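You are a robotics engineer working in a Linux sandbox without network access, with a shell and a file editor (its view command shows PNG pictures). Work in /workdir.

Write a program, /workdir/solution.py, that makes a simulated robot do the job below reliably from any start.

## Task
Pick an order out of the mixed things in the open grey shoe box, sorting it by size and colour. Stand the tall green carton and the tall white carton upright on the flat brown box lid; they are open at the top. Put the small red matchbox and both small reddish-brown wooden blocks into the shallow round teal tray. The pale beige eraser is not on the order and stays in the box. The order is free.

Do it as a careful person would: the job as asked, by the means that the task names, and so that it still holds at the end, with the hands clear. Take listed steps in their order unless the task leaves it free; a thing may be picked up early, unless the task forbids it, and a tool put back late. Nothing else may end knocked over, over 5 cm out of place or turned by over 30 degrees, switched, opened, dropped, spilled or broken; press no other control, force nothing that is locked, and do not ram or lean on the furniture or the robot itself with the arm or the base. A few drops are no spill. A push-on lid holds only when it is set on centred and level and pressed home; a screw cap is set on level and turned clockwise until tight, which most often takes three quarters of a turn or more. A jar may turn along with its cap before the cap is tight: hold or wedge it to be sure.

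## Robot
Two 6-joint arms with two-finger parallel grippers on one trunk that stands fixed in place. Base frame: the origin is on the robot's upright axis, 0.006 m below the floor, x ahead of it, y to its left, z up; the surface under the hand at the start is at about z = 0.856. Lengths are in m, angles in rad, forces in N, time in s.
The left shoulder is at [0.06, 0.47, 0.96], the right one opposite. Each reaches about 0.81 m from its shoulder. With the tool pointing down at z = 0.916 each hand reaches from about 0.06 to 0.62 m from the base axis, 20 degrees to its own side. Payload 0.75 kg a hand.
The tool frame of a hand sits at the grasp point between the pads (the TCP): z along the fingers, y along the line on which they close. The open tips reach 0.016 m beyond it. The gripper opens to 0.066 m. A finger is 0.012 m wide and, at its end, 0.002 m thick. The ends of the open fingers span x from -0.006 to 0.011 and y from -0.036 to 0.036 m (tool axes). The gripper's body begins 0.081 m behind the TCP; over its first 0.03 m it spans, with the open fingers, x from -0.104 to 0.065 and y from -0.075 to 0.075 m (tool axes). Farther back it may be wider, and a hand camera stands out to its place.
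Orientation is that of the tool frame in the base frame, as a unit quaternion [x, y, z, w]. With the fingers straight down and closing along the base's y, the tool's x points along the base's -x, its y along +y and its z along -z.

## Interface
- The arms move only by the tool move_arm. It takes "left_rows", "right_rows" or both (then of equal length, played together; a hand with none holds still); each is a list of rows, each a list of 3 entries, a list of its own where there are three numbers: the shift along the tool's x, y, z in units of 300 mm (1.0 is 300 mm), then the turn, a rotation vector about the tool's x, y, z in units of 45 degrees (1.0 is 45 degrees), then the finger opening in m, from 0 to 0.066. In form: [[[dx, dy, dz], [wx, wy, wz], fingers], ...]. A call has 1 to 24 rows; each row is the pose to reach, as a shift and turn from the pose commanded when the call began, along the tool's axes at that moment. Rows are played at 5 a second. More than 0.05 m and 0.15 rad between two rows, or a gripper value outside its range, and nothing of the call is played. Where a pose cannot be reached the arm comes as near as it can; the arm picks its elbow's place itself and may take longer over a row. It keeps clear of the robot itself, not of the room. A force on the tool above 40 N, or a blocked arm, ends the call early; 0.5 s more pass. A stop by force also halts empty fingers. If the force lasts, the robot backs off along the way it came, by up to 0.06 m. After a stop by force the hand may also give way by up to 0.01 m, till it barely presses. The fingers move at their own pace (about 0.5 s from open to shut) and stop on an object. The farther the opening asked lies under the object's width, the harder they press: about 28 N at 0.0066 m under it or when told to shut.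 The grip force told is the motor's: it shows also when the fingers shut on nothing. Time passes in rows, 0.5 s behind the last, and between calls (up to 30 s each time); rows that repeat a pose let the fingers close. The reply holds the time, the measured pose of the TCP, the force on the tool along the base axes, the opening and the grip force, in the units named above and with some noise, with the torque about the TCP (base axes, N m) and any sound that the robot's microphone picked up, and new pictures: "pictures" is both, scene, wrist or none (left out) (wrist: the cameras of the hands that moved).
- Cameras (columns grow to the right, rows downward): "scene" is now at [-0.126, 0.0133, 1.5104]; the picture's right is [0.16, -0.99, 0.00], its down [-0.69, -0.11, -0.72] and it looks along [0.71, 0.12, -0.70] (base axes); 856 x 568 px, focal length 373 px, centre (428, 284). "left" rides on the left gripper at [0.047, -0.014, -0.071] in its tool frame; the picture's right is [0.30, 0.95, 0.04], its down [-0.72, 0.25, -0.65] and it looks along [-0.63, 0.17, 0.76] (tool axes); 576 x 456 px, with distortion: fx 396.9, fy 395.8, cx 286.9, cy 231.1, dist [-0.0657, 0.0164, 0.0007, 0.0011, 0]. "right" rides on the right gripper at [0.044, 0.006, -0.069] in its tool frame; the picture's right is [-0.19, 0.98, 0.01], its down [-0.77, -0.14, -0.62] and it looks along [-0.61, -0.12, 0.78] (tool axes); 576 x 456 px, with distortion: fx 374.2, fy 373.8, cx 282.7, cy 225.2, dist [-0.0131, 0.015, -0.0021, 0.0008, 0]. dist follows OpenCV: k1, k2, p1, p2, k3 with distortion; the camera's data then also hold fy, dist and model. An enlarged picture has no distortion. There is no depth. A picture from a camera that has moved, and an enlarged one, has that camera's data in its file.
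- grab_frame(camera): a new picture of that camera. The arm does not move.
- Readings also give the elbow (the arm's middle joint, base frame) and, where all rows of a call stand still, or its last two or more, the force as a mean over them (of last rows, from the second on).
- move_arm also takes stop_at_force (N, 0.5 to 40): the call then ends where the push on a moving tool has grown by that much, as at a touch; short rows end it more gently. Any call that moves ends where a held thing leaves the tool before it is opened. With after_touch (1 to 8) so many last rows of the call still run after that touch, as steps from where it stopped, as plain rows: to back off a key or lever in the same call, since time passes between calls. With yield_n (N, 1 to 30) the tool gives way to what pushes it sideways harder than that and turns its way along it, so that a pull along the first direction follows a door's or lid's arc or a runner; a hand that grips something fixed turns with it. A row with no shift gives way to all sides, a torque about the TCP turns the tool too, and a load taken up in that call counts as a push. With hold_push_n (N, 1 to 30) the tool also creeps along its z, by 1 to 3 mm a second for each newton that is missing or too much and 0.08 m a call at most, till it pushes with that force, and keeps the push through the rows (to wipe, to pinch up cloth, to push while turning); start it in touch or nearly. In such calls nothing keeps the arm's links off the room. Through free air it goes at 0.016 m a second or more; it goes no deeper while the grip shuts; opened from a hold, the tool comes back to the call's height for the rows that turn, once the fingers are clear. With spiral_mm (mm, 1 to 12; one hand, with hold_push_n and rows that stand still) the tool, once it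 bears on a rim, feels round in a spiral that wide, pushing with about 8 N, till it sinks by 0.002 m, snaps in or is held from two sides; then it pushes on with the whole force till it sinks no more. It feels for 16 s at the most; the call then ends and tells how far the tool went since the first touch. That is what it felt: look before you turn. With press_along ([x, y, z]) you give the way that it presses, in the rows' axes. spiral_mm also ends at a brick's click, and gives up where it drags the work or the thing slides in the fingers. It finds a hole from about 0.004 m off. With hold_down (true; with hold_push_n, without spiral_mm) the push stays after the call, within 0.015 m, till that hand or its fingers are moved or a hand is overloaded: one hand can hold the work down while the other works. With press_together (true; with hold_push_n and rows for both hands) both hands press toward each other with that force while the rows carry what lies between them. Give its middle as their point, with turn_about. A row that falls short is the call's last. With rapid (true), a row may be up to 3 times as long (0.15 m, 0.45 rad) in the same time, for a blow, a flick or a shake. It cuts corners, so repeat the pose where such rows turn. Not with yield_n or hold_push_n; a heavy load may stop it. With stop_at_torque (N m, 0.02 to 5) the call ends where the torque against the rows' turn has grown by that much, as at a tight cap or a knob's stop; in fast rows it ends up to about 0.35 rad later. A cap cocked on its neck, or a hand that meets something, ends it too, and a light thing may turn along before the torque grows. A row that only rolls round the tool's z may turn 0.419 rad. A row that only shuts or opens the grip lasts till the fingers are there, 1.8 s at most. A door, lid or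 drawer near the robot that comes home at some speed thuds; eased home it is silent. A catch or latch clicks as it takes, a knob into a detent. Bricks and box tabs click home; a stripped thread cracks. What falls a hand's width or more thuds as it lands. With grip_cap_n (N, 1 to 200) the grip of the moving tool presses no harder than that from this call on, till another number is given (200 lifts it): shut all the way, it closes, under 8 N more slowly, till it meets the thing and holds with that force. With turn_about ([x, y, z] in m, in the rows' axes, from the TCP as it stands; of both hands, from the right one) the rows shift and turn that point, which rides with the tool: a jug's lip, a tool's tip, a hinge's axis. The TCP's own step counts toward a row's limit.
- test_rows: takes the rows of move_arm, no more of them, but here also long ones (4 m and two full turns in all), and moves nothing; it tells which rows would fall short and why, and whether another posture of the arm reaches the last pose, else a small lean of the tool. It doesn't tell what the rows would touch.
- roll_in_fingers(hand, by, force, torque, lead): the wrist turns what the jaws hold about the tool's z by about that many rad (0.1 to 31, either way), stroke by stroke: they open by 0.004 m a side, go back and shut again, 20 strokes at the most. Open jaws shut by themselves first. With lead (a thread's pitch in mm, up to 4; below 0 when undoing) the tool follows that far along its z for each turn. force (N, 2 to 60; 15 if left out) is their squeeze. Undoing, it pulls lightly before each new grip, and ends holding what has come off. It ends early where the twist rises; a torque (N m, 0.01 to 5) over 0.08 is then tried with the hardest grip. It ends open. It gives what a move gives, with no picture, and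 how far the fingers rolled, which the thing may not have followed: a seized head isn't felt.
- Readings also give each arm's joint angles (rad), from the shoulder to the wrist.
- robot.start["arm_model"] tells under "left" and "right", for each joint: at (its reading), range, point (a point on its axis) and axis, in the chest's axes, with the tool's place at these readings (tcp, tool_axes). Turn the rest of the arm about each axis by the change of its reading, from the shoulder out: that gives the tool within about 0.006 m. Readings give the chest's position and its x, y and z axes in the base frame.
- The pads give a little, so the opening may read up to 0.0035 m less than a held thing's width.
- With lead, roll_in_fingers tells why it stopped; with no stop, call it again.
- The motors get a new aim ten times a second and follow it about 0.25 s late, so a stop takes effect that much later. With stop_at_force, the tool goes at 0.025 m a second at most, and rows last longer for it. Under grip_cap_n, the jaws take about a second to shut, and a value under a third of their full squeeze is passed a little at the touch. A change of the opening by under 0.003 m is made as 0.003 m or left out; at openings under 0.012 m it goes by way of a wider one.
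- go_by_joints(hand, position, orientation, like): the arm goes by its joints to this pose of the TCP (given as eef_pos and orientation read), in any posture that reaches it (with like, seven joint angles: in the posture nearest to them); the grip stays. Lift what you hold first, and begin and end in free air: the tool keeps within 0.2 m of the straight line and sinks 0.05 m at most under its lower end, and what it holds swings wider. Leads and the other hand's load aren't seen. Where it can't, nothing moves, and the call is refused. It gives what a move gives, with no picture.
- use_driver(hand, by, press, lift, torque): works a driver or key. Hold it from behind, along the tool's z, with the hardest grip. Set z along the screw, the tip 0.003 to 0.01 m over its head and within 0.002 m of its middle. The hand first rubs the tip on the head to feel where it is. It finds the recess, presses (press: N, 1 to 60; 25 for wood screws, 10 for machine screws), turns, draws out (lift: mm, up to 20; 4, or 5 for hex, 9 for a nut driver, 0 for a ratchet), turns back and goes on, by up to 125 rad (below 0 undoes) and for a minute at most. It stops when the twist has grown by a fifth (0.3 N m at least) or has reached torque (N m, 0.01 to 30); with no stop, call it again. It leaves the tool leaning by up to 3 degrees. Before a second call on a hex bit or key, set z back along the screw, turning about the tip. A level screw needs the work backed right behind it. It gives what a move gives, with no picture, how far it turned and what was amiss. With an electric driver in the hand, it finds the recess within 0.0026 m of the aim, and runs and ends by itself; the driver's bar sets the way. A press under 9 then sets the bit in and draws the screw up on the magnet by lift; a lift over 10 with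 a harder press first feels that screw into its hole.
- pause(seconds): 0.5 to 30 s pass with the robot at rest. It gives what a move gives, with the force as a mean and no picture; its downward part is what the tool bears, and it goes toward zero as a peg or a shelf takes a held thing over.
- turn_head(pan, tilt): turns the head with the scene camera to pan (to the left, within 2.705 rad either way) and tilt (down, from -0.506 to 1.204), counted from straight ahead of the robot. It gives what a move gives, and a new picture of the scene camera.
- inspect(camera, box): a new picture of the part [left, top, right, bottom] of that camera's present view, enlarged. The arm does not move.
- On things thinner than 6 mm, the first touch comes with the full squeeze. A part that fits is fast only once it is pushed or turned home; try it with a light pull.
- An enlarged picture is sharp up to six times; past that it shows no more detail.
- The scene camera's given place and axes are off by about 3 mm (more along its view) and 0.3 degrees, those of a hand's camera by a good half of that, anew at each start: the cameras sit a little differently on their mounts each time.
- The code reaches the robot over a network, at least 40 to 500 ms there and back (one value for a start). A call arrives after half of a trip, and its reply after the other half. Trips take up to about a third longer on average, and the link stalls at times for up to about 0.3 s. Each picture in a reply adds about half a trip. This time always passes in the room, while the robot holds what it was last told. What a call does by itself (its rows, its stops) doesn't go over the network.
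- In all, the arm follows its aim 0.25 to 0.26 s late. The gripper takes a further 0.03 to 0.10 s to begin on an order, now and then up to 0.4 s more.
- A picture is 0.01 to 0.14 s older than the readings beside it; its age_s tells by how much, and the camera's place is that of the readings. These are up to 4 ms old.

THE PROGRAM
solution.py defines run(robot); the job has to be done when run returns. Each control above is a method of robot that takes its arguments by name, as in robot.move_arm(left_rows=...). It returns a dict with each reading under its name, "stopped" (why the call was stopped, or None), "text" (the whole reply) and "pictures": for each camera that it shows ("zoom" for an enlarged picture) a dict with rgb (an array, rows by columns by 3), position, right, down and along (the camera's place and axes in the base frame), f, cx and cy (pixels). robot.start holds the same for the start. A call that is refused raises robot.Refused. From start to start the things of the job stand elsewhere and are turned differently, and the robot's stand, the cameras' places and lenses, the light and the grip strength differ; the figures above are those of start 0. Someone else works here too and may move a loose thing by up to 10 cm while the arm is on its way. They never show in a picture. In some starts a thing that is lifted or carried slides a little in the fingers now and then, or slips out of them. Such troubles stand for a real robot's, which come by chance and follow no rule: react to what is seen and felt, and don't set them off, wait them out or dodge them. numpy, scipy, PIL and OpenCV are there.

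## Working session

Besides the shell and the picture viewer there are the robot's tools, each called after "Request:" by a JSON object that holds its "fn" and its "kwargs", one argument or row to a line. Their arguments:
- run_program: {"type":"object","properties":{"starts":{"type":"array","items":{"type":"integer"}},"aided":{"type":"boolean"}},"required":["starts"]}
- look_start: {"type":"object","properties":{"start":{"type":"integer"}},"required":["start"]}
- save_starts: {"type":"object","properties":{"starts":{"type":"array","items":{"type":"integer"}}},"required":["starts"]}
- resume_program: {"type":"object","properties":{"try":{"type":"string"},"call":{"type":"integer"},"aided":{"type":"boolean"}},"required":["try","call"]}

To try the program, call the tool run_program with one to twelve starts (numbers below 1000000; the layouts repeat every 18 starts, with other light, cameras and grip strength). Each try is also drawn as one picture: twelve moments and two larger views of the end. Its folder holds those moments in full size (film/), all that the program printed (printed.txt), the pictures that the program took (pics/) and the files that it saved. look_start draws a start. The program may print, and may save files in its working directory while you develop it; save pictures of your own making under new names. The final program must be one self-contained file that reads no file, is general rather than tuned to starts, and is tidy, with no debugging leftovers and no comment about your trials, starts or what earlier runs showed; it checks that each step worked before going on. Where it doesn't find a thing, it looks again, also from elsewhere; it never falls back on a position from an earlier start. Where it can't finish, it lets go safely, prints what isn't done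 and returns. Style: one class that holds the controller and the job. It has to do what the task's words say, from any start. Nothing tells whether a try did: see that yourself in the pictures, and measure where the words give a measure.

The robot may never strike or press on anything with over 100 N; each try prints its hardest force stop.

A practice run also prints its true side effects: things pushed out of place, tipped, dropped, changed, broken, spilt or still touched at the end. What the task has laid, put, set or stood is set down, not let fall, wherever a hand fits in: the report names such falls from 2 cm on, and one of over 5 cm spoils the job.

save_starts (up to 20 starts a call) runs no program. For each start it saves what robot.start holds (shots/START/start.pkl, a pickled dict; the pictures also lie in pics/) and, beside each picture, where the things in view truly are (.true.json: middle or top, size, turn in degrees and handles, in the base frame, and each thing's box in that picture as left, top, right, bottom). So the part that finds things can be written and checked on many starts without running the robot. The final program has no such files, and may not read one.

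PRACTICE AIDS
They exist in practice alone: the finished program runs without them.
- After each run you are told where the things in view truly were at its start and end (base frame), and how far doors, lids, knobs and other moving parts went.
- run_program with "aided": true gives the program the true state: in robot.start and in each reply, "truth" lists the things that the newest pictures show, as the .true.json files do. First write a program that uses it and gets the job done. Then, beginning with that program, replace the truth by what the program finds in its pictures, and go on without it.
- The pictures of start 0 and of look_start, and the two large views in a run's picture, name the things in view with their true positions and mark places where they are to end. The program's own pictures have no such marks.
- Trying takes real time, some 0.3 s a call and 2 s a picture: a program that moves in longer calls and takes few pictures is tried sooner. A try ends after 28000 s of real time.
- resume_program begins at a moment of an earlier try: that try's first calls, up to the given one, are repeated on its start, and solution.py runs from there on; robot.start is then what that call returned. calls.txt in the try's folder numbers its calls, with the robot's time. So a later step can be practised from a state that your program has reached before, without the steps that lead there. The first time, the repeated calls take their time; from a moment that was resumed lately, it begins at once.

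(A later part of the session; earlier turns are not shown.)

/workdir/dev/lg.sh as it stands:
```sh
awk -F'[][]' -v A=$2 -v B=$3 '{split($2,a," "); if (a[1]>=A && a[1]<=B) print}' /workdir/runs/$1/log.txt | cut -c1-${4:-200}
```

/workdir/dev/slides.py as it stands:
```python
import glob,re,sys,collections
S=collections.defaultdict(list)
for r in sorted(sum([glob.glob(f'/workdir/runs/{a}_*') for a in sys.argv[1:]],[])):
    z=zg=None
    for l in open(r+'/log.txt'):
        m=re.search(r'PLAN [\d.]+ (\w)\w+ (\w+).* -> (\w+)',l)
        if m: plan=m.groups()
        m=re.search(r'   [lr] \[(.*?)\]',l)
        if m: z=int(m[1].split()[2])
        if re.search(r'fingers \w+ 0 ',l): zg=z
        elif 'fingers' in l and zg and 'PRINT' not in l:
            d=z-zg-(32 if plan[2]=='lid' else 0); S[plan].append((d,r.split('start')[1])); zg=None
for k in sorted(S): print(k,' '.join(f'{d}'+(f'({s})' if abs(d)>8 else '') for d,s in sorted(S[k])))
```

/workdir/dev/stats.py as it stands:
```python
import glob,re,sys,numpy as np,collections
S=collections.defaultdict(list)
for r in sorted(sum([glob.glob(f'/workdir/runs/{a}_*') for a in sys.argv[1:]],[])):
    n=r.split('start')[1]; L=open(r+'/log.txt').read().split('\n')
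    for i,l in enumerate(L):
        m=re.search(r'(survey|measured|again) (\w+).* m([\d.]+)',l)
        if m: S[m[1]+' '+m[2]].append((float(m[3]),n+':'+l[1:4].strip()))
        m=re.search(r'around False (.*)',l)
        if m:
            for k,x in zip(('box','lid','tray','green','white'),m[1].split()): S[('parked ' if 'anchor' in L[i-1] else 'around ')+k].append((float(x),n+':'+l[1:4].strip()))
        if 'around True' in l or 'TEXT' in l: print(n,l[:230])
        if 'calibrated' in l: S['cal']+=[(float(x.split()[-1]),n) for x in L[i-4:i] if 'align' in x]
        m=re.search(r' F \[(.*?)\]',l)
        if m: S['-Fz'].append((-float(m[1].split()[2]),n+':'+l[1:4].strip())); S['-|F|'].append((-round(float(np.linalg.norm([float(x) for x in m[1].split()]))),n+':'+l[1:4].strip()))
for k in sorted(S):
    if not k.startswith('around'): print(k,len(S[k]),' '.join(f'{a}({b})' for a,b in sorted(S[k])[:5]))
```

Request:
{"fn": "run_program", "kwargs": {
  "starts": [3002,3004,3006,3008,3011,3012,3013,3014,3015,3016,3017,3018]
}}

```text
start 3002: the program ran to its end; ended at 489 s after 221 calls; force stops 0; side effects: none; picture: runs/027_start3002/film.png
truly, at the start (base frame, m): pasta box middle [0.36, -0.016, 0.945], turned 167.0 degrees; box lid middle [0.384, 0.204, 0.863], turned -95.0 degrees; fragrant rice box middle [0.372, -0.099, 0.933], turned -2.0 degrees; matchbox middle [0.301, -0.163, 0.856], turned 72.0 degrees; teal lid top [0.327, -0.551, 0.849], turned 13.0 degrees; cedar block middle [0.436, -0.176, 0.859], turned -5.0 degrees; cedar block middle [0.374, -0.18, 0.859], turned -117.0 degrees; serving spoon middle [0.531, -0.515, 0.911], turned -92.0 degrees; suede eraser middle [0.396, -0.262, 0.859], turned -94.0 degrees;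 shoe box middle [0.361, -0.138, 0.905], turned -95.0 degrees; drinking glass middle [0.62, -0.427, 0.9], turned -95.0 degrees; steel bowl middle [0.613, -0.548, 0.971], turned -94.0 degrees; fork middle [0.56, -0.492, 0.867], turned 86.0 degrees; wooden stirring paddle middle [0.62, -0.476, 0.911], turned -94.0 degrees; tub lid middle [0.327, -0.551, 0.855], turned 13.0 degrees; lace end middle [0.639, -0.239, 0.901]
truly, at the end (base frame, m): pasta box middle [0.395, 0.261, 0.976], turned 166.0 degrees; box lid middle [0.384, 0.204, 0.863], turned -95.0 degrees; fragrant rice box middle [0.386, 0.15, 0.964], turned -2.0 degrees; matchbox middle [0.304, -0.51, 0.856], turned 41.0 degrees; teal lid top [0.328, -0.551, 0.849], turned 13.0 degrees; cedar block middle [0.307, -0.581, 0.86], turned 25.0 degrees; cedar block middle [0.37, -0.543, 0.86], turned -130.0 degrees; serving spoon middle [0.531, -0.515, 0.911], turned -92.0 degrees; tub lid middle [0.328, -0.551, 0.855], turned 13.0 degrees; steel bowl middle [0.613, -0.548, 0.971], turned -94.0 degrees; suede eraser middle [0.397, -0.262, 0.859], turned -95.0 degrees; table spoon middle [0.548, -0.498, 0.868], turned -95.0 degrees; mesh scourer middle [0.532, -0.641, 0.89]; fork middle [0.56, -0.492, 0.867], turned 86.0 degrees; drinking glass middle [0.62, -0.427, 0.9], turned -95.0 degrees; wooden stirring paddle middle [0.62, -0.476, 0.911], turned -94.0 degrees
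truly, parts that move: shoe tongue turns from 0 (shut) to 60 (open) degrees: -1.1 at the start, -1.1 to 0.1 on the way, -1.1 at the end; left table drawer slides from 0 (shut) to 320 (open) mm: 0 at the start, 0 to 0 on the way, 0 at the end; right eyelet flap turns from 0 (shut) to 95 (open) degrees: -0.4 at the start, -0.4 to -0.4 on the way, -0.4 at the end; shoe tongue turns from 0 (shut) to 60 (open) degrees: -1.1 at the start, -1.1 to -1.1 on the way, -1.1 at the end; shoe tongue turns from 0 (shut) to 60 (open) degrees: -0.3 at the start, -0.3 to -0.3 on the way, -0.3 at the end; shoe tongue turns from 0 (shut) to 60 (open) degrees: -1.1 at the start, -1.1 to -1.1 on the way, -1.1 at the end; shoe tongue turns from 0 (shut) to 60 (open) degrees: 0.1 at the start, 0.1 to 0.1 on the way, 0.1 at the end; shoe tongue turns from 0 (shut) to 60 (open) degrees: 0 at the start, 0 to 0 on the way, 0 at the end
[221] The order is complete.

start 3004: the program ran to its end; ended at 540 s after 220 calls; force stops 0; side effects: none; picture: runs/027_start3004/film.png
truly, at the start (base frame, m): pasta box middle [0.402, 0.031, 0.942], turned 177.0 degrees; box lid middle [0.375, 0.246, 0.866], turned -87.0 degrees; fragrant rice box middle [0.405, -0.05, 0.933], turned -165.0 degrees; matchbox middle [0.472, -0.133, 0.859], turned -8.0 degrees; teal lid top [0.423, -0.426, 0.852], turned -108.0 degrees; cedar block middle [0.411, -0.144, 0.863], turned -72.0 degrees; cedar block middle [0.348, -0.155, 0.863], turned -87.0 degrees; shoe box middle [0.4, -0.088, 0.908], turned -87.0 degrees; suede eraser middle [0.453, -0.205, 0.862], turned -87.0 degrees; tub lid middle [0.423, -0.426, 0.859], turned -108.0 degrees; serving spoon middle [0.621, -0.437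, 0.915], turned -85.0 degrees; left table drawer middle [0.448, 0.093, 0.748], slid to 0.0 (shut 0.0, open 0.32); drinking glass middle [0.697, -0.338, 0.903], turned -87.0 degrees; steel bowl middle [0.706, -0.458, 0.974], turned -87.0 degrees; wooden stirring paddle middle [0.704, -0.386, 0.914], turned -87.0 degrees; lace end middle [0.69, -0.149, 0.905]
truly, at the end (base frame, m): pasta box middle [0.373, 0.3, 0.973], turned 176.0 degrees; box lid middle [0.375, 0.246, 0.866], turned -87.0 degrees; fragrant rice box middle [0.379, 0.187, 0.964], turned -165.0 degrees; matchbox middle [0.471, -0.421, 0.859], turned -8.0 degrees; teal lid top [0.429, -0.424, 0.852], turned -108.0 degrees; cedar block middle [0.406, -0.463, 0.863], turned -74.0 degrees; cedar block middle [0.414, -0.391, 0.863], turned -133.0 degrees; tub lid middle [0.429, -0.424, 0.859], turned -108.0 degrees; serving spoon middle [0.621, -0.437, 0.915], turned -85.0 degrees; suede eraser middle [0.453, -0.215, 0.862], turned -87.0 degrees; steel bowl middle [0.706, -0.458, 0.974], turned -87.0 degrees; mesh scourer middle [0.639, -0.562, 0.893]; table spoon middle [0.635, -0.418, 0.871], turned -87.0 degrees
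truly, parts that move: left table drawer slides from 0 (shut) to 320 (open) mm: 0 at the start, 0 to 0 on the way, 0 at the end; shoe tongue turns from 0 (shut) to 60 (open) degrees: -1.1 at the start, -1.1 to 0.1 on the way, -1.1 at the end; right eyelet flap turns from 0 (shut) to 95 (open) degrees: -0.4 at the start, -0.4 to -0.4 on the way, -0.4 at the end; shoe tongue turns from 0 (shut) to 60 (open) degrees: -1.1 at the start, -1.1 to -1.1 on the way, -1.1 at the end; shoe tongue turns from 0 (shut) to 60 (open) degrees: -0.2 at the start, -0.2 to -0.2 on the way, -0.2 at the end; shoe tongue turns from 0 (shut) to 60 (open) degrees: 0.1 at the start, 0.1 to 0.1 on the way, 0.1 at the end; shoe tongue turns from 0 (shut) to 60 (open) degrees: 0 at the start, 0 to 0 on the way, 0 at the end; shoe tongue turns from 0 (shut) to 60 (open) degrees: -1.1 at the start, -1.1 to -1.1 on the way, -1.1 at the end
[220] The order is complete.

start 3006: the program ran to its end; ended at 429 s after 180 calls; force stops 0; side effects: none; picture: runs/027_start3006/film.png
truly, at the start (base frame, m): pasta box middle [0.447, 0.14, 0.949], turned 8.0 degrees; box lid middle [0.448, 0.361, 0.874], turned -94.0 degrees; fragrant rice box middle [0.437, 0.067, 0.947], turned -176.0 degrees; matchbox middle [0.439, -0.022, 0.867], turned -76.0 degrees; teal lid top [0.433, -0.334, 0.86], turned -173.0 degrees; cedar block middle [0.509, -0.015, 0.869], turned 140.0 degrees; cedar block middle [0.384, -0.011, 0.869], turned 89.0 degrees; shoe box middle [0.432, 0.027, 0.916], turned -94.0 degrees; suede eraser middle [0.469, -0.096, 0.87], turned -94.0 degrees; tub lid middle [0.433, -0.334, 0.866], turned -173.0 degrees; left table drawer middle [0.502, 0.2, 0.755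], slid to 0.0 (shut 0.0, open 0.32)
truly, at the end (base frame, m): pasta box middle [0.455, 0.422, 0.98], turned 23.0 degrees; box lid middle [0.449, 0.361, 0.874], turned -94.0 degrees; fragrant rice box middle [0.448, 0.31, 0.978], turned -161.0 degrees; matchbox middle [0.476, -0.335, 0.867], turned -116.0 degrees; teal lid top [0.435, -0.336, 0.86], turned -173.0 degrees; cedar block middle [0.414, -0.291, 0.87], turned 115.0 degrees; cedar block middle [0.408, -0.367, 0.87], turned 90.0 degrees; tub lid middle [0.435, -0.336, 0.866], turned -173.0 degrees; serving spoon middle [0.607, -0.347, 0.922], turned -92.0 degrees; mesh scourer middle [0.609, -0.473, 0.901]; steel bowl middle [0.689, -0.379, 0.982], turned -94.0 degrees; right table drawer middle [0.462, -0.4, 0.755], slid to 0.0 (shut 0.0, open 0.32)
truly, parts that move: left table drawer slides from 0 (shut) to 320 (open) mm: 0 at the start, 0 to 0 on the way, 0 at the end; right table drawer slides from 0 (shut) to 320 (open) mm: 0 at the start, 0 to 0 on the way, 0 at the end; shoe tongue turns from 0 (shut) to 60 (open) degrees: -1.1 at the start, -1.1 to 0.1 on the way, -1.1 at the end; right eyelet flap turns from 0 (shut) to 95 (open) degrees: -0.4 at the start, -0.4 to -0.4 on the way, -0.4 at the end; shoe tongue turns from 0 (shut) to 60 (open) degrees: -1.1 at the start, -1.1 to -1.1 on the way, -1.1 at the end; shoe tongue turns from 0 (shut) to 60 (open) degrees: -0.3 at the start, -0.3 to -0.3 on the way, -0.3 at the end; left eyelet flap turns from 0 (shut) to 95 (open) degrees: -0.5 at the start, -0.5 to -0.5 on the way, -0.5 at the end; shoe tongue turns from 0 (shut) to 60 (open) degrees: -1.1 at the start, -1.1 to -1.1 on the way, -1.1 at the end
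[180] The order is complete.

start 3008: the program ran to its end; ended at 574 s after 232 calls; force stops 0; side effects: none; picture: runs/027_start3008/film.png
truly, at the start (base frame, m): pasta box middle [0.363, -0.01, 0.936], turned 176.0 degrees; box lid middle [0.351, 0.206, 0.859], turned -87.0 degrees; fragrant rice box middle [0.376, -0.092, 0.935], turned -178.0 degrees; matchbox middle [0.377, -0.19, 0.852], turned -63.0 degrees; teal lid top [0.38, -0.483, 0.845], turned -68.0 degrees; cedar block middle [0.444, -0.174, 0.855], turned 94.0 degrees; cedar block middle [0.318, -0.171, 0.855], turned 92.0 degrees; shoe box middle [0.371, -0.129, 0.901], turned -87.0 degrees; suede eraser middle [0.422, -0.247, 0.855], turned -87.0 degrees; tub lid middle [0.38, -0.483, 0.851], turned -68.0 degrees; lace end middle [0.659, -0.194, 0.897]; left table drawer middle [0.422, 0.052, 0.74], slid to 0.0 (shut 0.0, open 0.32); shoe tongue middle [0.683, -0.174, 0.934], turned to -1.1 degrees (shut 0.0, open 60.0); drinking glass middle [0.664, -0.383, 0.896], turned -87.0 degrees; left sneaker's shoelace middle [0.633, -0.025, 0.869]; lace end middle [0.701, -0.134, 0.894]
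truly, at the end (base frame, m): pasta box middle [0.356, 0.26, 0.967], turned 175.0 degrees; box lid middle [0.351, 0.206, 0.859], turned -87.0 degrees; fragrant rice box middle [0.357, 0.147, 0.966], turned -179.0 degrees; matchbox middle [0.364, -0.518, 0.852], turned -57.0 degrees; teal lid top [0.382, -0.483, 0.845], turned -67.0 degrees; cedar block middle [0.368, -0.445, 0.855], turned 154.0 degrees; cedar block middle [0.429, -0.478, 0.855], turned 2.0 degrees; tub lid middle [0.382, -0.483, 0.851], turned -67.0 degrees; serving spoon middle [0.587, -0.481, 0.907], turned -85.0 degrees; steel bowl middle [0.671, -0.504, 0.967], turned -87.0 degrees; suede eraser middle [0.423, -0.246, 0.855], turned -88.0 degrees; mesh scourer middle [0.602, -0.606, 0.886]; fork middle [0.612, -0.454, 0.863], turned 93.0 degrees; drinking glass middle [0.664, -0.383, 0.896], turned -87.0 degrees; wooden stirring paddle middle [0.67, -0.432, 0.907], turned -87.0 degrees
truly, parts that move: left table drawer slides from 0 (shut) to 320 (open) mm: 0 at the start, 0 to 0 on the way, 0 at the end; shoe tongue turns from 0 (shut) to 60 (open) degrees: -1.1 at the start, -1.1 to 0.1 on the way, -1.1 at the end; right eyelet flap turns from 0 (shut) to 95 (open) degrees: -0.4 at the start, -0.4 to -0.4 on the way, -0.4 at the end; shoe tongue turns from 0 (shut) to 60 (open) degrees: -1.1 at the start, -1.1 to -1.1 on the way, -1.1 at the end; shoe tongue turns from 0 (shut) to 60 (open) degrees: -0.2 at the start, -0.2 to -0.2 on the way, -0.2 at the end; shoe tongue turns from 0 (shut) to 60 (open) degrees: -1.1 at the start, -1.1 to -1.1 on the way, -1.1 at the end; shoe tongue turns from 0 (shut) to 60 (open) degrees: 0.1 at the start, 0.1 to 0.1 on the way, 0.1 at the end; shoe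 tongue turns from 0 (shut) to 60 (open) degrees: 0 at the start, 0 to 0 on the way, 0 at the end
[123] Setback: the matchbox has moved
[232] The order is complete.

start 3011: the program ran to its end; ended at 518 s after 208 calls; force stops 0; side effects: none; picture: runs/027_start3011/film.png
truly, at the start (base frame, m): pasta box middle [0.361, 0.084, 0.934], turned -175.0 degrees; box lid middle [0.338, 0.301, 0.859], turned -85.0 degrees; fragrant rice box middle [0.376, -0.001, 0.933], turned 5.0 degrees; matchbox middle [0.445, -0.082, 0.852], turned -138.0 degrees; teal lid top [0.376, -0.363, 0.845], turned 32.0 degrees; cedar block middle [0.326, -0.097, 0.855], turned 118.0 degrees; cedar block middle [0.379, -0.075, 0.855], turned 75.0 degrees; shoe box middle [0.37, -0.036, 0.902], turned -85.0 degrees; suede eraser middle [0.425, -0.152, 0.855], turned -85.0 degrees; left table drawer middle [0.415, 0.146, 0.741], slid to 0.0 (shut 0.0, open 0.32); tub lid middle [0.376, -0.363, 0.852], turned 32.0 degrees; left sneaker's shoelace middle [0.614, 0.073, 0.87]; lace end middle [0.661, -0.091, 0.898]
truly, at the end (base frame, m): pasta box middle [0.333, 0.356, 0.965], turned -176.0 degrees; box lid middle [0.338, 0.301, 0.859], turned -85.0 degrees; fragrant rice box middle [0.342, 0.243, 0.964], turned 4.0 degrees; matchbox middle [0.363, -0.334, 0.852], turned 167.0 degrees; teal lid top [0.38, -0.362, 0.845], turned 32.0 degrees; cedar block middle [0.36, -0.403, 0.855], turned 133.0 degrees; cedar block middle [0.423, -0.365, 0.855], turned 92.0 degrees; tub lid middle [0.38, -0.362, 0.852], turned 32.0 degrees; serving spoon middle [0.598, -0.381, 0.908], turned -83.0 degrees; mesh scourer middle [0.619, -0.505, 0.887]; steel bowl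 middle [0.684, -0.4, 0.968], turned -85.0 degrees; shoe tongue middle [0.706, 0.452, 0.968], turned to 0.1 degrees (shut 0.0, open 60.0); lace end middle [0.672, 0.471, 0.914]; table spoon middle [0.612, -0.361, 0.865], turned -86.0 degrees; lace end middle [0.679, 0.425, 0.913]
truly, parts that move: left table drawer slides from 0 (shut) to 320 (open) mm: 0 at the start, 0 to 0 on the way, 0 at the end; shoe tongue turns from 0 (shut) to 60 (open) degrees: 0.1 at the start, -1.1 to 0.1 on the way, 0.1 at the end; right eyelet flap turns from 0 (shut) to 95 (open) degrees: -0.4 at the start, -0.4 to -0.4 on the way, -0.4 at the end; shoe tongue turns from 0 (shut) to 60 (open) degrees: 0.1 at the start, 0.1 to 0.1 on the way, 0.1 at the end; shoe tongue turns from 0 (shut) to 60 (open) degrees: 0 at the start, 0 to 0 on the way, 0 at the end; left eyelet flap turns from 0 (shut) to 95 (open) degrees: -0.6 at the start, -0.6 to -0.6 on the way, -0.6 at the end; shoe tongue turns from 0 (shut) to 60 (open) degrees: -0.3 at the start, -0.3 to -0.3 on the way, -0.3 at the end; shoe tongue turns from 0 (shut) to 60 (open) degrees: -1.1 at the start, -1.1 to -1.1 on the way, -1.1 at the end
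[165] Setback: the right arm stopped: stopped in row 8 (right hand): the held thing left the tool; the co
[208] The order is complete.

start 3012: the program ran to its end; ended at 493 s after 224 calls; force stops 0; side effects: none; picture: runs/027_start3012/film.png
truly, at the start (base frame, m): pasta box middle [0.368, 0.021, 0.944], turned -168.0 degrees; box lid middle [0.344, 0.24, 0.869], turned -84.0 degrees; fragrant rice box middle [0.388, -0.057, 0.935], turned -172.0 degrees; matchbox middle [0.334, -0.138, 0.862], turned 96.0 degrees; teal lid top [0.437, -0.455, 0.855], turned -5.0 degrees; cedar block middle [0.46, -0.113, 0.866], turned -80.0 degrees; cedar block middle [0.393, -0.131, 0.866], turned 156.0 degrees; shoe box middle [0.384, -0.092, 0.912], turned -84.0 degrees; suede eraser middle [0.442, -0.207, 0.865], turned -84.0 degrees; left table drawer middle [0.424, 0.091, 0.751], slid to 0.0 (shut 0.0, open 0.32); tub lid middle [0.437, -0.455, 0.862], turned -5.0 degrees; left sneaker's shoelace middle [0.633, 0.032, 0.88]; lace end middle [0.676, -0.14, 0.908]; shoe tongue middle [0.698, -0.118, 0.945], turned to -1.1 degrees (shut 0.0, open 60.0)
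truly, at the end (base frame, m): pasta box middle [0.344, 0.298, 0.975], turned -168.0 degrees; box lid middle [0.344, 0.24, 0.869], turned -84.0 degrees; fragrant rice box middle [0.354, 0.185, 0.966], turned -157.0 degrees; matchbox middle [0.414, -0.419, 0.862], turned 37.0 degrees; teal lid top [0.437, -0.455, 0.855], turned -5.0 degrees; cedar block middle [0.416, -0.489, 0.866], turned -68.0 degrees; cedar block middle [0.48, -0.453, 0.866], turned 155.0 degrees; tub lid middle [0.437, -0.455, 0.862], turned -5.0 degrees; serving spoon middle [0.621, -0.431, 0.918], turned -82.0 degrees; suede eraser middle [0.438, -0.216, 0.865], turned -84.0 degrees; steel bowl middle [0.707, -0.448, 0.978], turned -84.0 degrees; lace end middle [0.673, 0.422, 0.924]; shoe tongue middle [0.707, 0.404, 0.978], turned to 0.1 degrees (shut 0.0, open 60.0); mesh scourer middle [0.644, -0.555, 0.897]; table spoon middle [0.634, -0.411, 0.875], turned -85.0 degrees; lace end middle [0.681, 0.376, 0.923]
truly, parts that move: left table drawer slides from 0 (shut) to 320 (open) mm: 0 at the start, 0 to 0 on the way, 0 at the end; shoe tongue turns from 0 (shut) to 60 (open) degrees: -1.1 at the start, -1.1 to 0.1 on the way, 0.1 at the end; shoe tongue turns from 0 (shut) to 60 (open) degrees: 0.1 at the start, 0.1 to 0.1 on the way, 0.1 at the end; shoe tongue turns from 0 (shut) to 60 (open) degrees: -1.1 at the start, -1.1 to -1.1 on the way, -1.1 at the end; right eyelet flap turns from 0 (shut) to 95 (open) degrees: -0.4 at the start, -0.4 to -0.4 on the way, -0.4 at the end; shoe tongue turns from 0 (shut) to 60 (open) degrees: 0 at the start, 0 to 0 on the way, 0 at the end; shoe tongue turns from 0 (shut) to 60 (open) degrees: -0.3 at the start, -0.3 to -0.3 on the way, -0.3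 at the end; left eyelet flap turns from 0 (shut) to 95 (open) degrees: -0.5 at the start, -0.5 to -0.5 on the way, -0.5 at the end
[224] The order is complete.

start 3013: the program ran to its end; ended at 503 s after 218 calls; force stops 0; side effects: none; picture: runs/027_start3013/film.png
truly, at the start (base frame, m): pasta box middle [0.339, 0.015, 0.961], turned 174.0 degrees; box lid middle [0.343, 0.237, 0.872], turned -93.0 degrees; fragrant rice box middle [0.346, -0.071, 0.946], turned -179.0 degrees; matchbox middle [0.34, -0.131, 0.866], turned 179.0 degrees; teal lid top [0.358, -0.432, 0.858], turned -167.0 degrees; cedar block middle [0.407, -0.153, 0.868], turned 107.0 degrees; cedar block middle [0.284, -0.154, 0.868], turned 97.0 degrees; suede eraser middle [0.377, -0.226, 0.868], turned -91.0 degrees; shoe box middle [0.336, -0.105, 0.915], turned -91.0 degrees; tub lid middle [0.358, -0.432, 0.865], turned -167.0 degrees; lace end middle [0.618, -0.19, 0.911]; shoe tongue middle [0.644, -0.172, 0.948], turned to -1.1 degrees (shut 0.0, open 60.0); drinking glass middle [0.61, -0.379, 0.909], turned -92.0 degrees; serving spoon middle [0.525, -0.472, 0.921], turned -89.0 degrees; left table drawer middle [0.399, 0.071, 0.754], slid to 0.0 (shut 0.0, open 0.32); wooden stirring paddle middle [0.612, -0.428, 0.92], turned -91.0 degrees
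truly, at the end (base frame, m): pasta box middle [0.346, 0.29, 0.992], turned 175.0 degrees; box lid middle [0.344, 0.237, 0.872], turned -93.0 degrees; fragrant rice box middle [0.343, 0.179, 0.977], turned -180.0 degrees; matchbox middle [0.403, -0.43, 0.866], turned 134.0 degrees; teal lid top [0.358, -0.432, 0.858], turned -167.0 degrees; cedar block middle [0.344, -0.47, 0.868], turned 152.0 degrees; cedar block middle [0.343, -0.4, 0.868], turned 65.0 degrees; serving spoon middle [0.525, -0.472, 0.921], turned -89.0 degrees; tub lid middle [0.358, -0.432, 0.865], turned -167.0 degrees; steel bowl middle [0.609, -0.5, 0.981], turned -91.0 degrees; mesh scourer middle [0.533, -0.598, 0.9]; table spoon middle [0.541, -0.454, 0.877], turned -92.0 degrees; fork middle [0.553, -0.447, 0.876], turned 89.0 degrees; wooden stirring paddle middle [0.612, -0.428, 0.92], turned -91.0 degrees; drinking glass middle [0.61, -0.379, 0.909], turned -92.0 degrees; suede eraser middle [0.381, -0.225, 0.868], turned -91.0 degrees
truly, parts that move: shoe tongue turns from 0 (shut) to 60 (open) degrees: -1.1 at the start, -1.1 to 0.1 on the way, -1.1 at the end; left table drawer slides from 0 (shut) to 320 (open) mm: 0 at the start, 0 to 0 on the way, 0 at the end; shoe tongue turns from 0 (shut) to 60 (open) degrees: -1.1 at the start, -1.1 to -1.1 on the way, -1.1 at the end; right eyelet flap turns from 0 (shut) to 95 (open) degrees: -0.4 at the start, -0.4 to -0.4 on the way, -0.4 at the end; shoe tongue turns from 0 (shut) to 60 (open) degrees: -0.3 at the start, -0.3 to -0.3 on the way, -0.3 at the end; shoe tongue turns from 0 (shut) to 60 (open) degrees: -1.1 at the start, -1.1 to -1.1 on the way, -1.1 at the end; left eyelet flap turns from 0 (shut) to 95 (open) degrees: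 -0.6 at the start, -0.6 to -0.6 on the way, -0.6 at the end; right table drawer slides from 0 (shut) to 320 (open) mm: 0 at the start, 0 to 0 on the way, 0 at the end
[218] The order is complete.

start 3014: the program ran to its end; ended at 535 s after 213 calls; force stops 0; side effects: none; picture: runs/027_start3014/film.png
truly, at the start (base frame, m): pasta box middle [0.42, 0.125, 0.952], turned -13.0 degrees; box lid middle [0.442, 0.354, 0.864], turned -94.0 degrees; fragrant rice box middle [0.414, 0.048, 0.929], turned 160.0 degrees; matchbox middle [0.355, -0.018, 0.857], turned 78.0 degrees; teal lid top [0.397, -0.364, 0.85], turned -175.0 degrees; cedar block middle [0.412, -0.036, 0.86], turned -158.0 degrees; cedar block middle [0.484, -0.017, 0.86], turned 123.0 degrees; shoe box middle [0.41, 0.01, 0.906], turned -96.0 degrees; suede eraser middle [0.443, -0.114, 0.86], turned -96.0 degrees; left table drawer middle [0.485, 0.182, 0.746], slid to 0.0 (shut 0.0, open 0.32); tub lid middle [0.397, -0.364, 0.857], turned -175.0 degrees; lace end middle [0.686, -0.095, 0.903]
truly, at the end (base frame, m): pasta box middle [0.448, 0.408, 0.982], turned 17.0 degrees; box lid middle [0.443, 0.354, 0.864], turned -94.0 degrees; fragrant rice box middle [0.441, 0.267, 0.959], turned 175.0 degrees; matchbox middle [0.373, -0.333, 0.857], turned 78.0 degrees; teal lid top [0.398, -0.364, 0.85], turned -175.0 degrees; cedar block middle [0.444, -0.365, 0.86], turned -127.0 degrees; cedar block middle [0.376, -0.399, 0.86], turned 157.0 degrees; tub lid middle [0.398, -0.364, 0.857], turned -175.0 degrees; serving spoon middle [0.573, -0.369, 0.913], turned -94.0 degrees; mesh scourer middle [0.571, -0.495, 0.891]; steel bowl middle [0.654,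 -0.403, 0.972], turned -96.0 degrees; plastic salad plate middle [0.718, -0.452, 0.962], turned -96.0 degrees
truly, parts that move: left table drawer slides from 0 (shut) to 320 (open) mm: 0 at the start, 0 to 0 on the way, 0 at the end; right table drawer slides from 0 (shut) to 320 (open) mm: 0 at the start, 0 to 0 on the way, 0 at the end; shoe tongue turns from 0 (shut) to 60 (open) degrees: -1.1 at the start, -1.1 to 0.1 on the way, -1.1 at the end; shoe tongue turns from 0 (shut) to 60 (open) degrees: 0.1 at the start, 0.1 to 0.1 on the way, 0.1 at the end; shoe tongue turns from 0 (shut) to 60 (open) degrees: 0 at the start, 0 to 0 on the way, 0 at the end; left eyelet flap turns from 0 (shut) to 95 (open) degrees: -0.6 at the start, -0.6 to -0.6 on the way, -0.6 at the end; right eyelet flap turns from 0 (shut) to 95 (open) degrees: -0.4 at the start, -0.4 to -0.4 on the way, -0.4 at the end; shoe tongue turns from 0 (shut) to 60 (open) degrees: -1.1 at the start, -1.1 to -1.1 on the way, -1.1 at the end
[133] Setback: the fingers have missed the matchbox
[213] The order is complete.

start 3015: the program ran to its end; ended at 427 s after 190 calls; force stops 0; side effects: none; picture: runs/027_start3015/film.png
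truly, at the start (base frame, m): pasta box middle [0.387, 0.129, 0.944], turned -178.0 degrees; box lid middle [0.35, 0.34, 0.861], turned -83.0 degrees; fragrant rice box middle [0.395, 0.041, 0.929], turned -160.0 degrees; matchbox middle [0.346, -0.039, 0.855], turned 97.0 degrees; teal lid top [0.448, -0.403, 0.847], turned -127.0 degrees; cedar block middle [0.471, -0.038, 0.857], turned 162.0 degrees; cedar block middle [0.405, -0.054, 0.857], turned 64.0 degrees; shoe box middle [0.396, 0.008, 0.904], turned -83.0 degrees; suede eraser middle [0.455, -0.106, 0.857], turned -83.0 degrees; left table drawer middle [0.433, 0.191, 0.743], slid to 0.0 (shut 0.0, open 0.32); left sneaker's shoelace middle [0.662, 0.125, 0.871]; lace end middle [0.688, -0.036, 0.9]; tub lid middle [0.448, -0.403, 0.854], turned -127.0 degrees
truly, at the end (base frame, m): pasta box middle [0.347, 0.395, 0.975], turned -178.0 degrees; box lid middle [0.351, 0.34, 0.861], turned -83.0 degrees; fragrant rice box middle [0.361, 0.284, 0.96], turned -161.0 degrees; matchbox middle [0.435, -0.371, 0.855], turned 68.0 degrees; teal lid top [0.453, -0.402, 0.847], turned -127.0 degrees; cedar block middle [0.434, -0.443, 0.857], turned 148.0 degrees; cedar block middle [0.492, -0.406, 0.857], turned 68.0 degrees; tub lid middle [0.453, -0.402, 0.854], turned -127.0 degrees; serving spoon middle [0.637, -0.328, 0.91], turned -81.0 degrees; shoe tongue middle [0.711, 0.509, 0.97], turned to 0.1 degrees (shut 0.0, open 60.0); lace end middle [0.677, 0.526, 0.916]; lace end middle [0.686, 0.481, 0.915]; mesh scourer middle [0.662, -0.451, 0.889]
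truly, parts that move: left table drawer slides from 0 (shut) to 320 (open) mm: 0 at the start, 0 to 0 on the way, 0 at the end; shoe tongue turns from 0 (shut) to 60 (open) degrees: 0.1 at the start, -1.1 to 0.1 on the way, 0.1 at the end; right eyelet flap turns from 0 (shut) to 95 (open) degrees: -0.4 at the start, -0.4 to -0.4 on the way, -0.4 at the end; left eyelet flap turns from 0 (shut) to 95 (open) degrees: -0.5 at the start, -0.5 to -0.5 on the way, -0.5 at the end; shoe tongue turns from 0 (shut) to 60 (open) degrees: -1.1 at the start, -1.1 to -1.1 on the way, -1.1 at the end; shoe tongue turns from 0 (shut) to 60 (open) degrees: -0.3 at the start, -0.3 to -0.3 on the way, -0.3 at the end; shoe tongue turns from 0 (shut) to 60 (open) degrees: 0.1 at the start, 0.1 to 0.1 on the way, 0.1 at the end; shoe tongue turns from 0 (shut) to 60 (open) degrees: 0 at the start, 0 to 0 on the way, 0 at the end
[84] Setback: the block has moved
[190] The order is complete.

start 3016: the program ran to its end; ended at 479 s after 212 calls; force stops 0; side effects: none; picture: runs/027_start3016/film.png
truly, at the start (base frame, m): pasta box middle [0.4, 0.042, 0.953], turned 179.0 degrees; box lid middle [0.37, 0.259, 0.869], turned -87.0 degrees; fragrant rice box middle [0.4, -0.041, 0.945], turned 172.0 degrees; matchbox middle [0.402, -0.114, 0.862], turned -114.0 degrees; teal lid top [0.412, -0.372, 0.855], turned -104.0 degrees; cedar block middle [0.468, -0.116, 0.865], turned -12.0 degrees; cedar block middle [0.339, -0.127, 0.865], turned 85.0 degrees; shoe box middle [0.395, -0.075, 0.911], turned -87.0 degrees; suede eraser middle [0.447, -0.192, 0.865], turned -87.0 degrees; tub lid middle [0.412, -0.372, 0.862], turned -104.0 degrees;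 left table drawer middle [0.443, 0.106, 0.751], slid to 0.0 (shut 0.0, open 0.32); lace end middle [0.684, -0.136, 0.908]; shoe tongue middle [0.708, -0.115, 0.945], turned to -1.1 degrees (shut 0.0, open 60.0); left sneaker's shoelace middle [0.658, 0.03, 0.879]; drinking glass middle [0.691, -0.325, 0.906], turned -87.0 degrees
truly, at the end (base frame, m): pasta box middle [0.368, 0.315, 0.984], turned 179.0 degrees; box lid middle [0.37, 0.259, 0.869], turned -87.0 degrees; fragrant rice box middle [0.377, 0.201, 0.976], turned -173.0 degrees; matchbox middle [0.399, -0.411, 0.862], turned -144.0 degrees; teal lid top [0.415, -0.371, 0.855], turned -104.0 degrees; cedar block middle [0.458, -0.371, 0.865], turned -13.0 degrees; cedar block middle [0.396, -0.338, 0.865], turned 71.0 degrees; tub lid middle [0.415, -0.371, 0.862], turned -104.0 degrees; serving spoon middle [0.615, -0.424, 0.918], turned -85.0 degrees; steel bowl middle [0.7, -0.445, 0.977], turned -87.0 degrees; mesh scourer middle [0.633, -0.549, 0.896]; suede eraser middle [0.45, -0.173, 0.865], turned -87.0 degrees; right table drawer middle [0.478, -0.495, 0.751], slid to 0.0 (shut 0.0, open 0.32)
truly, parts that move: left table drawer slides from 0 (shut) to 320 (open) mm: 0 at the start, 0 to 0 on the way, 0 at the end; shoe tongue turns from 0 (shut) to 60 (open) degrees: -1.1 at the start, -1.1 to 0.1 on the way, -1.1 at the end; right eyelet flap turns from 0 (shut) to 95 (open) degrees: -0.4 at the start, -0.4 to -0.4 on the way, -0.4 at the end; shoe tongue turns from 0 (shut) to 60 (open) degrees: -1.1 at the start, -1.1 to -1.1 on the way, -1.1 at the end; shoe tongue turns from 0 (shut) to 60 (open) degrees: -0.2 at the start, -0.2 to -0.2 on the way, -0.2 at the end; shoe tongue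 turns from 0 (shut) to 60 (open) degrees: 0.1 at the start, 0.1 to 0.1 on the way, 0.1 at the end; shoe tongue turns from 0 (shut) to 60 (open) degrees: 0 at the start, 0 to 0 on the way, 0 at the end; shoe tongue turns from 0 (shut) to 60 (open) degrees: -1.1 at the start, -1.1 to -1.1 on the way, -1.1 at the end
[212] The order is complete.

start 3017: the program ran to its end; ended at 500 s after 188 calls; force stops 0; side effects: none; picture: runs/027_start3017/film.png
truly, at the start (base frame, m): pasta box middle [0.368, -0.018, 0.948], turned 2.0 degrees; box lid middle [0.354, 0.204, 0.871], turned -86.0 degrees; fragrant rice box middle [0.394, -0.1, 0.945], turned -160.0 degrees; matchbox middle [0.331, -0.193, 0.864], turned -82.0 degrees; teal lid top [0.364, -0.43, 0.857], turned 88.0 degrees; cedar block middle [0.446, -0.173, 0.868], turned 165.0 degrees; cedar block middle [0.38, -0.181, 0.868], turned -95.0 degrees; suede eraser middle [0.436, -0.247, 0.867], turned -86.0 degrees; tub lid middle [0.364, -0.43, 0.864], turned 88.0 degrees; shoe box middle [0.383, -0.13, 0.913], turned -86.0 degrees; serving spoon middle [0.607, -0.477, 0.92], turned -84.0 degrees; drinking glass middle [0.682, -0.377, 0.908], turned -86.0 degrees; steel bowl middle [0.693, -0.497, 0.979], turned -86.0 degrees; wooden stirring paddle middle [0.689, -0.425, 0.919], turned -86.0 degrees; lace end middle [0.673, -0.188, 0.91]; left table drawer middle [0.429, 0.051, 0.753], slid to 0.0 (shut 0.0, open 0.32)
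truly, at the end (base frame, m): pasta box middle [0.355, 0.255, 0.978], turned 4.0 degrees; box lid middle [0.354, 0.204, 0.871], turned -86.0 degrees; fragrant rice box middle [0.333, 0.116, 0.976], turned -144.0 degrees; matchbox middle [0.348, -0.47, 0.864], turned -128.0 degrees; teal lid top [0.365, -0.43, 0.857], turned 88.0 degrees; cedar block middle [0.352, -0.398, 0.868], turned 167.0 degrees; cedar block middle [0.419, -0.435, 0.868], turned -109.0 degrees; tub lid middle [0.365, -0.43, 0.864], turned 88.0 degrees; serving spoon middle [0.607, -0.477, 0.92], turned -84.0 degrees; suede eraser middle [0.439, -0.259, 0.867], turned -87.0 degrees; steel bowl middle [0.693, -0.497, 0.979], turned -86.0 degrees; mesh scourer middle [0.626, -0.602, 0.898]; shoe box middle [0.388, -0.142, 0.913], turned -87.0 degrees; lace end middle [0.689, 0.374, 0.925]; drinking glass middle [0.682, -0.377, 0.908], turned -86.0 degrees; shoe tongue middle [0.723, 0.355, 0.98], turned to 0.1 degrees (shut 0.0, open 60.0)
truly, parts that move: left table drawer slides from 0 (shut) to 320 (open) mm: 0 at the start, 0 to 0 on the way, 0 at the end; shoe tongue turns from 0 (shut) to 60 (open) degrees: -1.1 at the start, -1.1 to 0.1 on the way, 0.1 at the end; right eyelet flap turns from 0 (shut) to 95 (open) degrees: -0.6 at the start, -0.6 to -0.6 on the way, -0.6 at the end; shoe tongue turns from 0 (shut) to 60 (open) degrees: -1.1 at the start, -1.1 to -1.1 on the way, -1.1 at the end; shoe tongue turns from 0 (shut) to 60 (open) degrees: 0.1 at the start, 0.1 to 0.1 on the way, 0.1 at the end; left eyelet flap turns from 0 (shut) to 95 (open) degrees: -0.6 at the start, -0.6 to -0.6 on the way, -0.6 at the end; right table drawer slides from 0 (shut) to 320 (open) mm: 0 at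 the start, 0 to 0 on the way, 0 at the end
[116] Setback: the block is not where it was
[188] The order is complete.

start 3018: the program ran to its end; ended at 589 s after 226 calls; force stops 0; side effects: none; picture: runs/027_start3018/film.png
truly, at the start (base frame, m): pasta box middle [0.337, 0.027, 0.944], turned -177.0 degrees; box lid middle [0.32, 0.233, 0.865], turned -89.0 degrees; fragrant rice box middle [0.34, -0.07, 0.934], turned 11.0 degrees; matchbox middle [0.333, -0.158, 0.858], turned -95.0 degrees; teal lid top [0.318, -0.442, 0.851], turned 24.0 degrees; cedar block middle [0.393, -0.128, 0.862], turned 177.0 degrees; cedar block middle [0.274, -0.157, 0.862], turned 87.0 degrees; shoe box middle [0.329, -0.101, 0.908], turned -89.0 degrees; suede eraser middle [0.375, -0.221, 0.861], turned -89.0 degrees; left table drawer middle [0.385, 0.077, 0.747], slid to 0.0 (shut 0.0, open 0.32); lace end middle [0.615, -0.176, 0.904]; tub lid middle [0.318, -0.442, 0.858], turned 24.0 degrees; shoe tongue middle [0.639, -0.156, 0.941], turned to -1.1 degrees (shut 0.0, open 60.0); left sneaker's shoelace middle [0.587, 0.0, 0.876]; lace end middle [0.659, -0.117, 0.9]; drinking glass middle [0.613, -0.365, 0.902], turned -89.0 degrees
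truly, at the end (base frame, m): pasta box middle [0.324, 0.289, 0.974], turned -177.0 degrees; box lid middle [0.32, 0.233, 0.865], turned -89.0 degrees; fragrant rice box middle [0.323, 0.177, 0.964], turned 10.0 degrees; matchbox middle [0.295, -0.477, 0.858], turned -95.0 degrees; teal lid top [0.319, -0.442, 0.851], turned 24.0 degrees; cedar block middle [0.362, -0.442, 0.862], turned 165.0 degrees; cedar block middle [0.298, -0.407, 0.862], turned 71.0 degrees; serving spoon middle [0.533, -0.461, 0.914], turned -87.0 degrees; tub lid middle [0.319, -0.442, 0.858], turned 24.0 degrees; steel bowl middle [0.617, -0.486, 0.974], turned -89.0 degrees; mesh scourer middle [0.545, -0.586, 0.893]; table spoon middle [0.548, -0.442, 0.87], turned -90.0 degrees; wooden stirring paddle middle [0.618, -0.414, 0.913], turned -89.0 degrees; drinking glass middle [0.613, -0.365, 0.902], turned -89.0 degrees; suede eraser middle [0.376, -0.221, 0.861], turned -89.0 degrees; plastic salad plate middle [0.687, -0.527, 0.963], turned -89.0 degrees
truly, parts that move: left table drawer slides from 0 (shut) to 320 (open) mm: 0 at the start, 0 to 0 on the way, 0 at the end; shoe tongue turns from 0 (shut) to 60 (open) degrees: -1.1 at the start, -1.1 to 0.1 on the way, -1.1 at the end; shoe tongue turns from 0 (shut) to 60 (open) degrees: -1.1 at the start, -1.1 to -1.1 on the way, -1.1 at the end; shoe tongue turns from 0 (shut) to 60 (open) degrees: 0.1 at the start, 0.1 to 0.1 on the way, 0.1 at the end; right eyelet flap turns from 0 (shut) to 95 (open) degrees: -0.6 at the start, -0.6 to -0.6 on the way, -0.6 at the end; shoe tongue turns from 0 (shut) to 60 (open) degrees: -1.1 at the start, -1.1 to -1.1 on the way, -1.1 at the end; shoe tongue turns from 0 (shut) to 60 (open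) degrees: -0.3 at the start, -0.3 to -0.3 on the way, -0.3 at the end; shoe tongue turns from 0 (shut) to 60 (open) degrees: 0 at the start, 0 to 0 on the way, 0 at the end
[118] Setback: the block has moved
[226] The order is complete.
```

```bash
cd /workdir; python dev/stats.py 027 2>&1 | cut -c1-200 | head -12; python dev/slides.py 027 | cut -c1-160; bash dev/lg.sh 027_start3011 158 178 190; echo; bash dev/lg.sh 027_start3014 117 150 190
```

```text
3011 [162 407] TEXT ['stopped in row 8 (right hand): the held thing left the tool; the commanded pose is now the measured one'] [[0.85, 0.46, 1.58, -0.37, 0.62, 0.6]]
3014 [138 346] around True box[412  35 848] y-7 s[221 321 120] m0.88 lid[440 353 848] y-4 s[208 307  35] m0.79 tray[ 399 -364  848] y0 s[208 208  21] m0.78 green carton[443 410 883] y18 s[130  60 205]
-Fz 1152 -27.0(3017:144) -24.0(3011:141) -21.0(3018:214) -20.0(3013:26) -20.0(3018:181)
-|F| 1152 -31(3017:66) -29(3006:128) -29(3008:73) -29(3008:74) -29(3011:97)
again block 27 0.32(3017:116) 0.59(3015:84) 0.64(3018:118) 0.73(3002:154) 0.77(3011:121)
again green 12 0.67(3006:21) 0.71(3017:21) 0.76(3014:21) 0.77(3008:21) 0.77(3012:21)
again matchbox 15 0.76(3014:145) 0.78(3006:89) 0.78(3008:123) 0.79(3016:183) 0.83(3014:123)
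again white 19 0.77(3002:56) 0.77(3008:89) 0.77(3012:87) 0.77(3017:54) 0.78(3002:87)
cal 48 0.54(3015) 0.57(3004) 0.58(3015) 0.6(3011) 0.62(3012)
measured green 12 0.62(3008:17) 0.63(3002:17) 0.68(3011:19) 0.73(3004:17) 0.74(3016:17)
measured white 12 0.7(3002:17) 0.7(3004:17) 0.71(3013:17) 0.71(3017:17) 0.74(3012:17)
parked box 72 0.61(3017:119) 0.64(3017:111) 0.65(3017:183) 0.66(3017:150) 0.67(3017:77)
('l', 'green', 'lid') -4 -4 -4 -3 -2 -2 -2 -2 -1 -1 3 4
('l', 'white', 'lid') -6 -4 -4 -3 -3 -3 -3 -2 1 2 5
('r', 'block', 'tray') -3 -3 -3 -3 -2 -2 -2 -2 -2 -2 -1 -1 -1 -1 -1 -1 0 0 0 1 1 2 3 3
('r', 'matchbox', 'tray') -3 -2 -1 -1 -1 0 0 0 0 0 0 2 2 4
('r', 'white', 'box') -3 -3 -3 -2 -2 -2 -1
('r', 'white', 'lid') 12(3017)
[158 397]   r [442 -74 887] lag [0 1 1] F [-1 -1  5] M -0.13 w 50
[159 399]   r [444 -76 877] lag [-1 -2 -1] F [-11 -12   2] M -0.08 w 50
[160 401]   r [447 -74 872] lag [0 0 2] F [-12 -12   5] M -0.08 w 50
[161 404]   fingers right 0 0.0282 10.1
[162 407] TEXT ['stopped in row 8 (right hand): the held thing left the tool; the commanded pose is now the measured one'] [[0.85, 0.46, 1.58, -0.37, 0.62, 0.6]]
[163 408] anchor left [ 2  0 -6] 
[164 409] anchor right [ -2  -3 -16] 
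[165 411]   fingers right 0.015 0.0149 0.0
[165 411] PRINT Setback: the right arm stopped: stopped in row 8 (right hand): the held thing left the tool; the commanded pose is now the measured one
[168 420] anchor right [ 1  0 -6] 
[169 420] around False 0.80 0.80 0.81 0.78 0.90
[170 420] small: block[ 354 -403  850] y-46 s[49 29 20] m0.87 block[ 416 -365  850] y-88 s[49 29 20] m0.82
[172 430]   align [-2  1  0 -3 -2  0] 0.75
[172 430] small: matchbox[444 -82 850] y32 s[50 28 13] m0.80
[172 430] small: eraser[ 424 -149  850] y-86 s[54 28 20] m0.77
[172 430] PLAN 1.7 right matchbox g1.2 w28/50 [180   5  32] off[-8  1 17] back[ 0  4 48] -> tray[ 355 -328  850] tw-45
[176 450]   align [0 0 0 0 0 0] 0.00
[176 450] again matchbox[442 -79 850] y32 s[50 28 13] m0.92 shift [-3  3  0]
[177 452]   r [432 -78 906] lag [-1  1 -1] F [-3 -3  3] M -0.07 w 50
[178 454]   r [432 -78 899] lag [-1  2  0] F [2 3 6] M 0.09 w 50

[117 279] small: block[ 443 -364  852] y54 s[49 29 20] m0.89
[119 290]   align [-1 -1  0 -6 -3 -4] 0.63
[119 290] small: block[485 -15 852] y-57 s[47 28 19] m0.77 matchbox[356 -17 852] y78 s[54 31 14] m0.75
[119 290] small: eraser[ 444 -112  852] y85 s[54 27 20] m0.75
[119 290] PLAN 1.3 right matchbox g1.0 w54/66 [ 90  -5 -16] off[-1  0 21] back[-4 -6 46] -> tray[ 378 -327  852] tw0
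[123 312]   align [0 0 0 0 0 0] 0.00
[123 312] again matchbox[359 -17 852] y79 s[54 31 14] m0.83 shift [3 0 0]
[124 314]   r [363 -24 908] lag [ 0 -1 -3] F [-4 -4  3] M 0.15 w 66
[125 316]   r [362 -23 901] lag [ 0 -1 -2] F [-14 -17   0] M 0.29 w 66
[126 318]   r [362 -21 895] lag [ 0  0 -1] F [-12 -14   0] M 0.29 w 66
[127 319]   r [361 -19 888] lag [ 1  0 -1] F [-12 -15   0] M -0.07 w 66
[128 321]   r [360 -18 882] lag [0 1 1] F [ -8 -12   3] M 0.35 w 66
[129 323]   r [360 -18 881] lag [2 0 8] F [-12 -17   6] M 0.05 w 66
[130 326]   fingers right 0 0.0 5.8
[132 330]   fingers right 0.066 0.0659 0.0
[133 332]   r [366 -23 923] lag [ 0 -1 -3] F [10 12 -3] M 0.26 w 66
[133 332] PRINT Setback: the fingers have missed the matchbox
[137 346] anchor right [ 2  0 -6] 
[138 346] around True box[412  35 848] y-7 s[221 321 120] m0.88 lid[440 353 848] y-4 s[208 307  35] m0.79 tray[ 399 -364  848] y0 s[208 208  21] m0.78 green carton[443 410 883] y18 s[130  60
[139 346] small: block[ 443 -364  852] y54 s[48 29 20] m0.89
[141 356]   align [-2  2  2  4 -6  2] 0.62
[141 356] small: block[486   7 852] y-57 s[47 28 19] m0.77 matchbox[334 -31 852] y75 s[53 30 14] m0.64
[141 356] small: eraser[442 -86 852] y83 s[54 28 20] m0.67
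[141 356] PLAN 2.3 right matchbox g1.9 w53/66 [100   5 -16] off[ 1  0 21] back[ 4  1 45] -> tray[ 378 -327  852] tw0
[145 381]   align [0 0 0 0 0 0] 0.00
[145 381] again matchbox[336 -28 853] y76 s[53 30 14] m0.76 shift [2 3 1]
[146 383]   r [335 -25 908] lag [-1 -2 -3] F [-12 -17  -1] M 0.24 w 66
[147 384]   r [335 -24 904] lag [-1  0  0] F [ -7 -10   1] M 0.3 w 66
[148 386]   r [335 -24 896] lag [-1  0  0] F [ -7 -11   2] M 0.01 w 66
[149 388]   r [336 -26 888] lag [ 0  0 -1] F [-14 -20  -2] M -0.38 w 66
[150 390]   r [336 -26 880] lag [ 0  0 -2] F [-15 -21  -1] M -0.39 w 66
```

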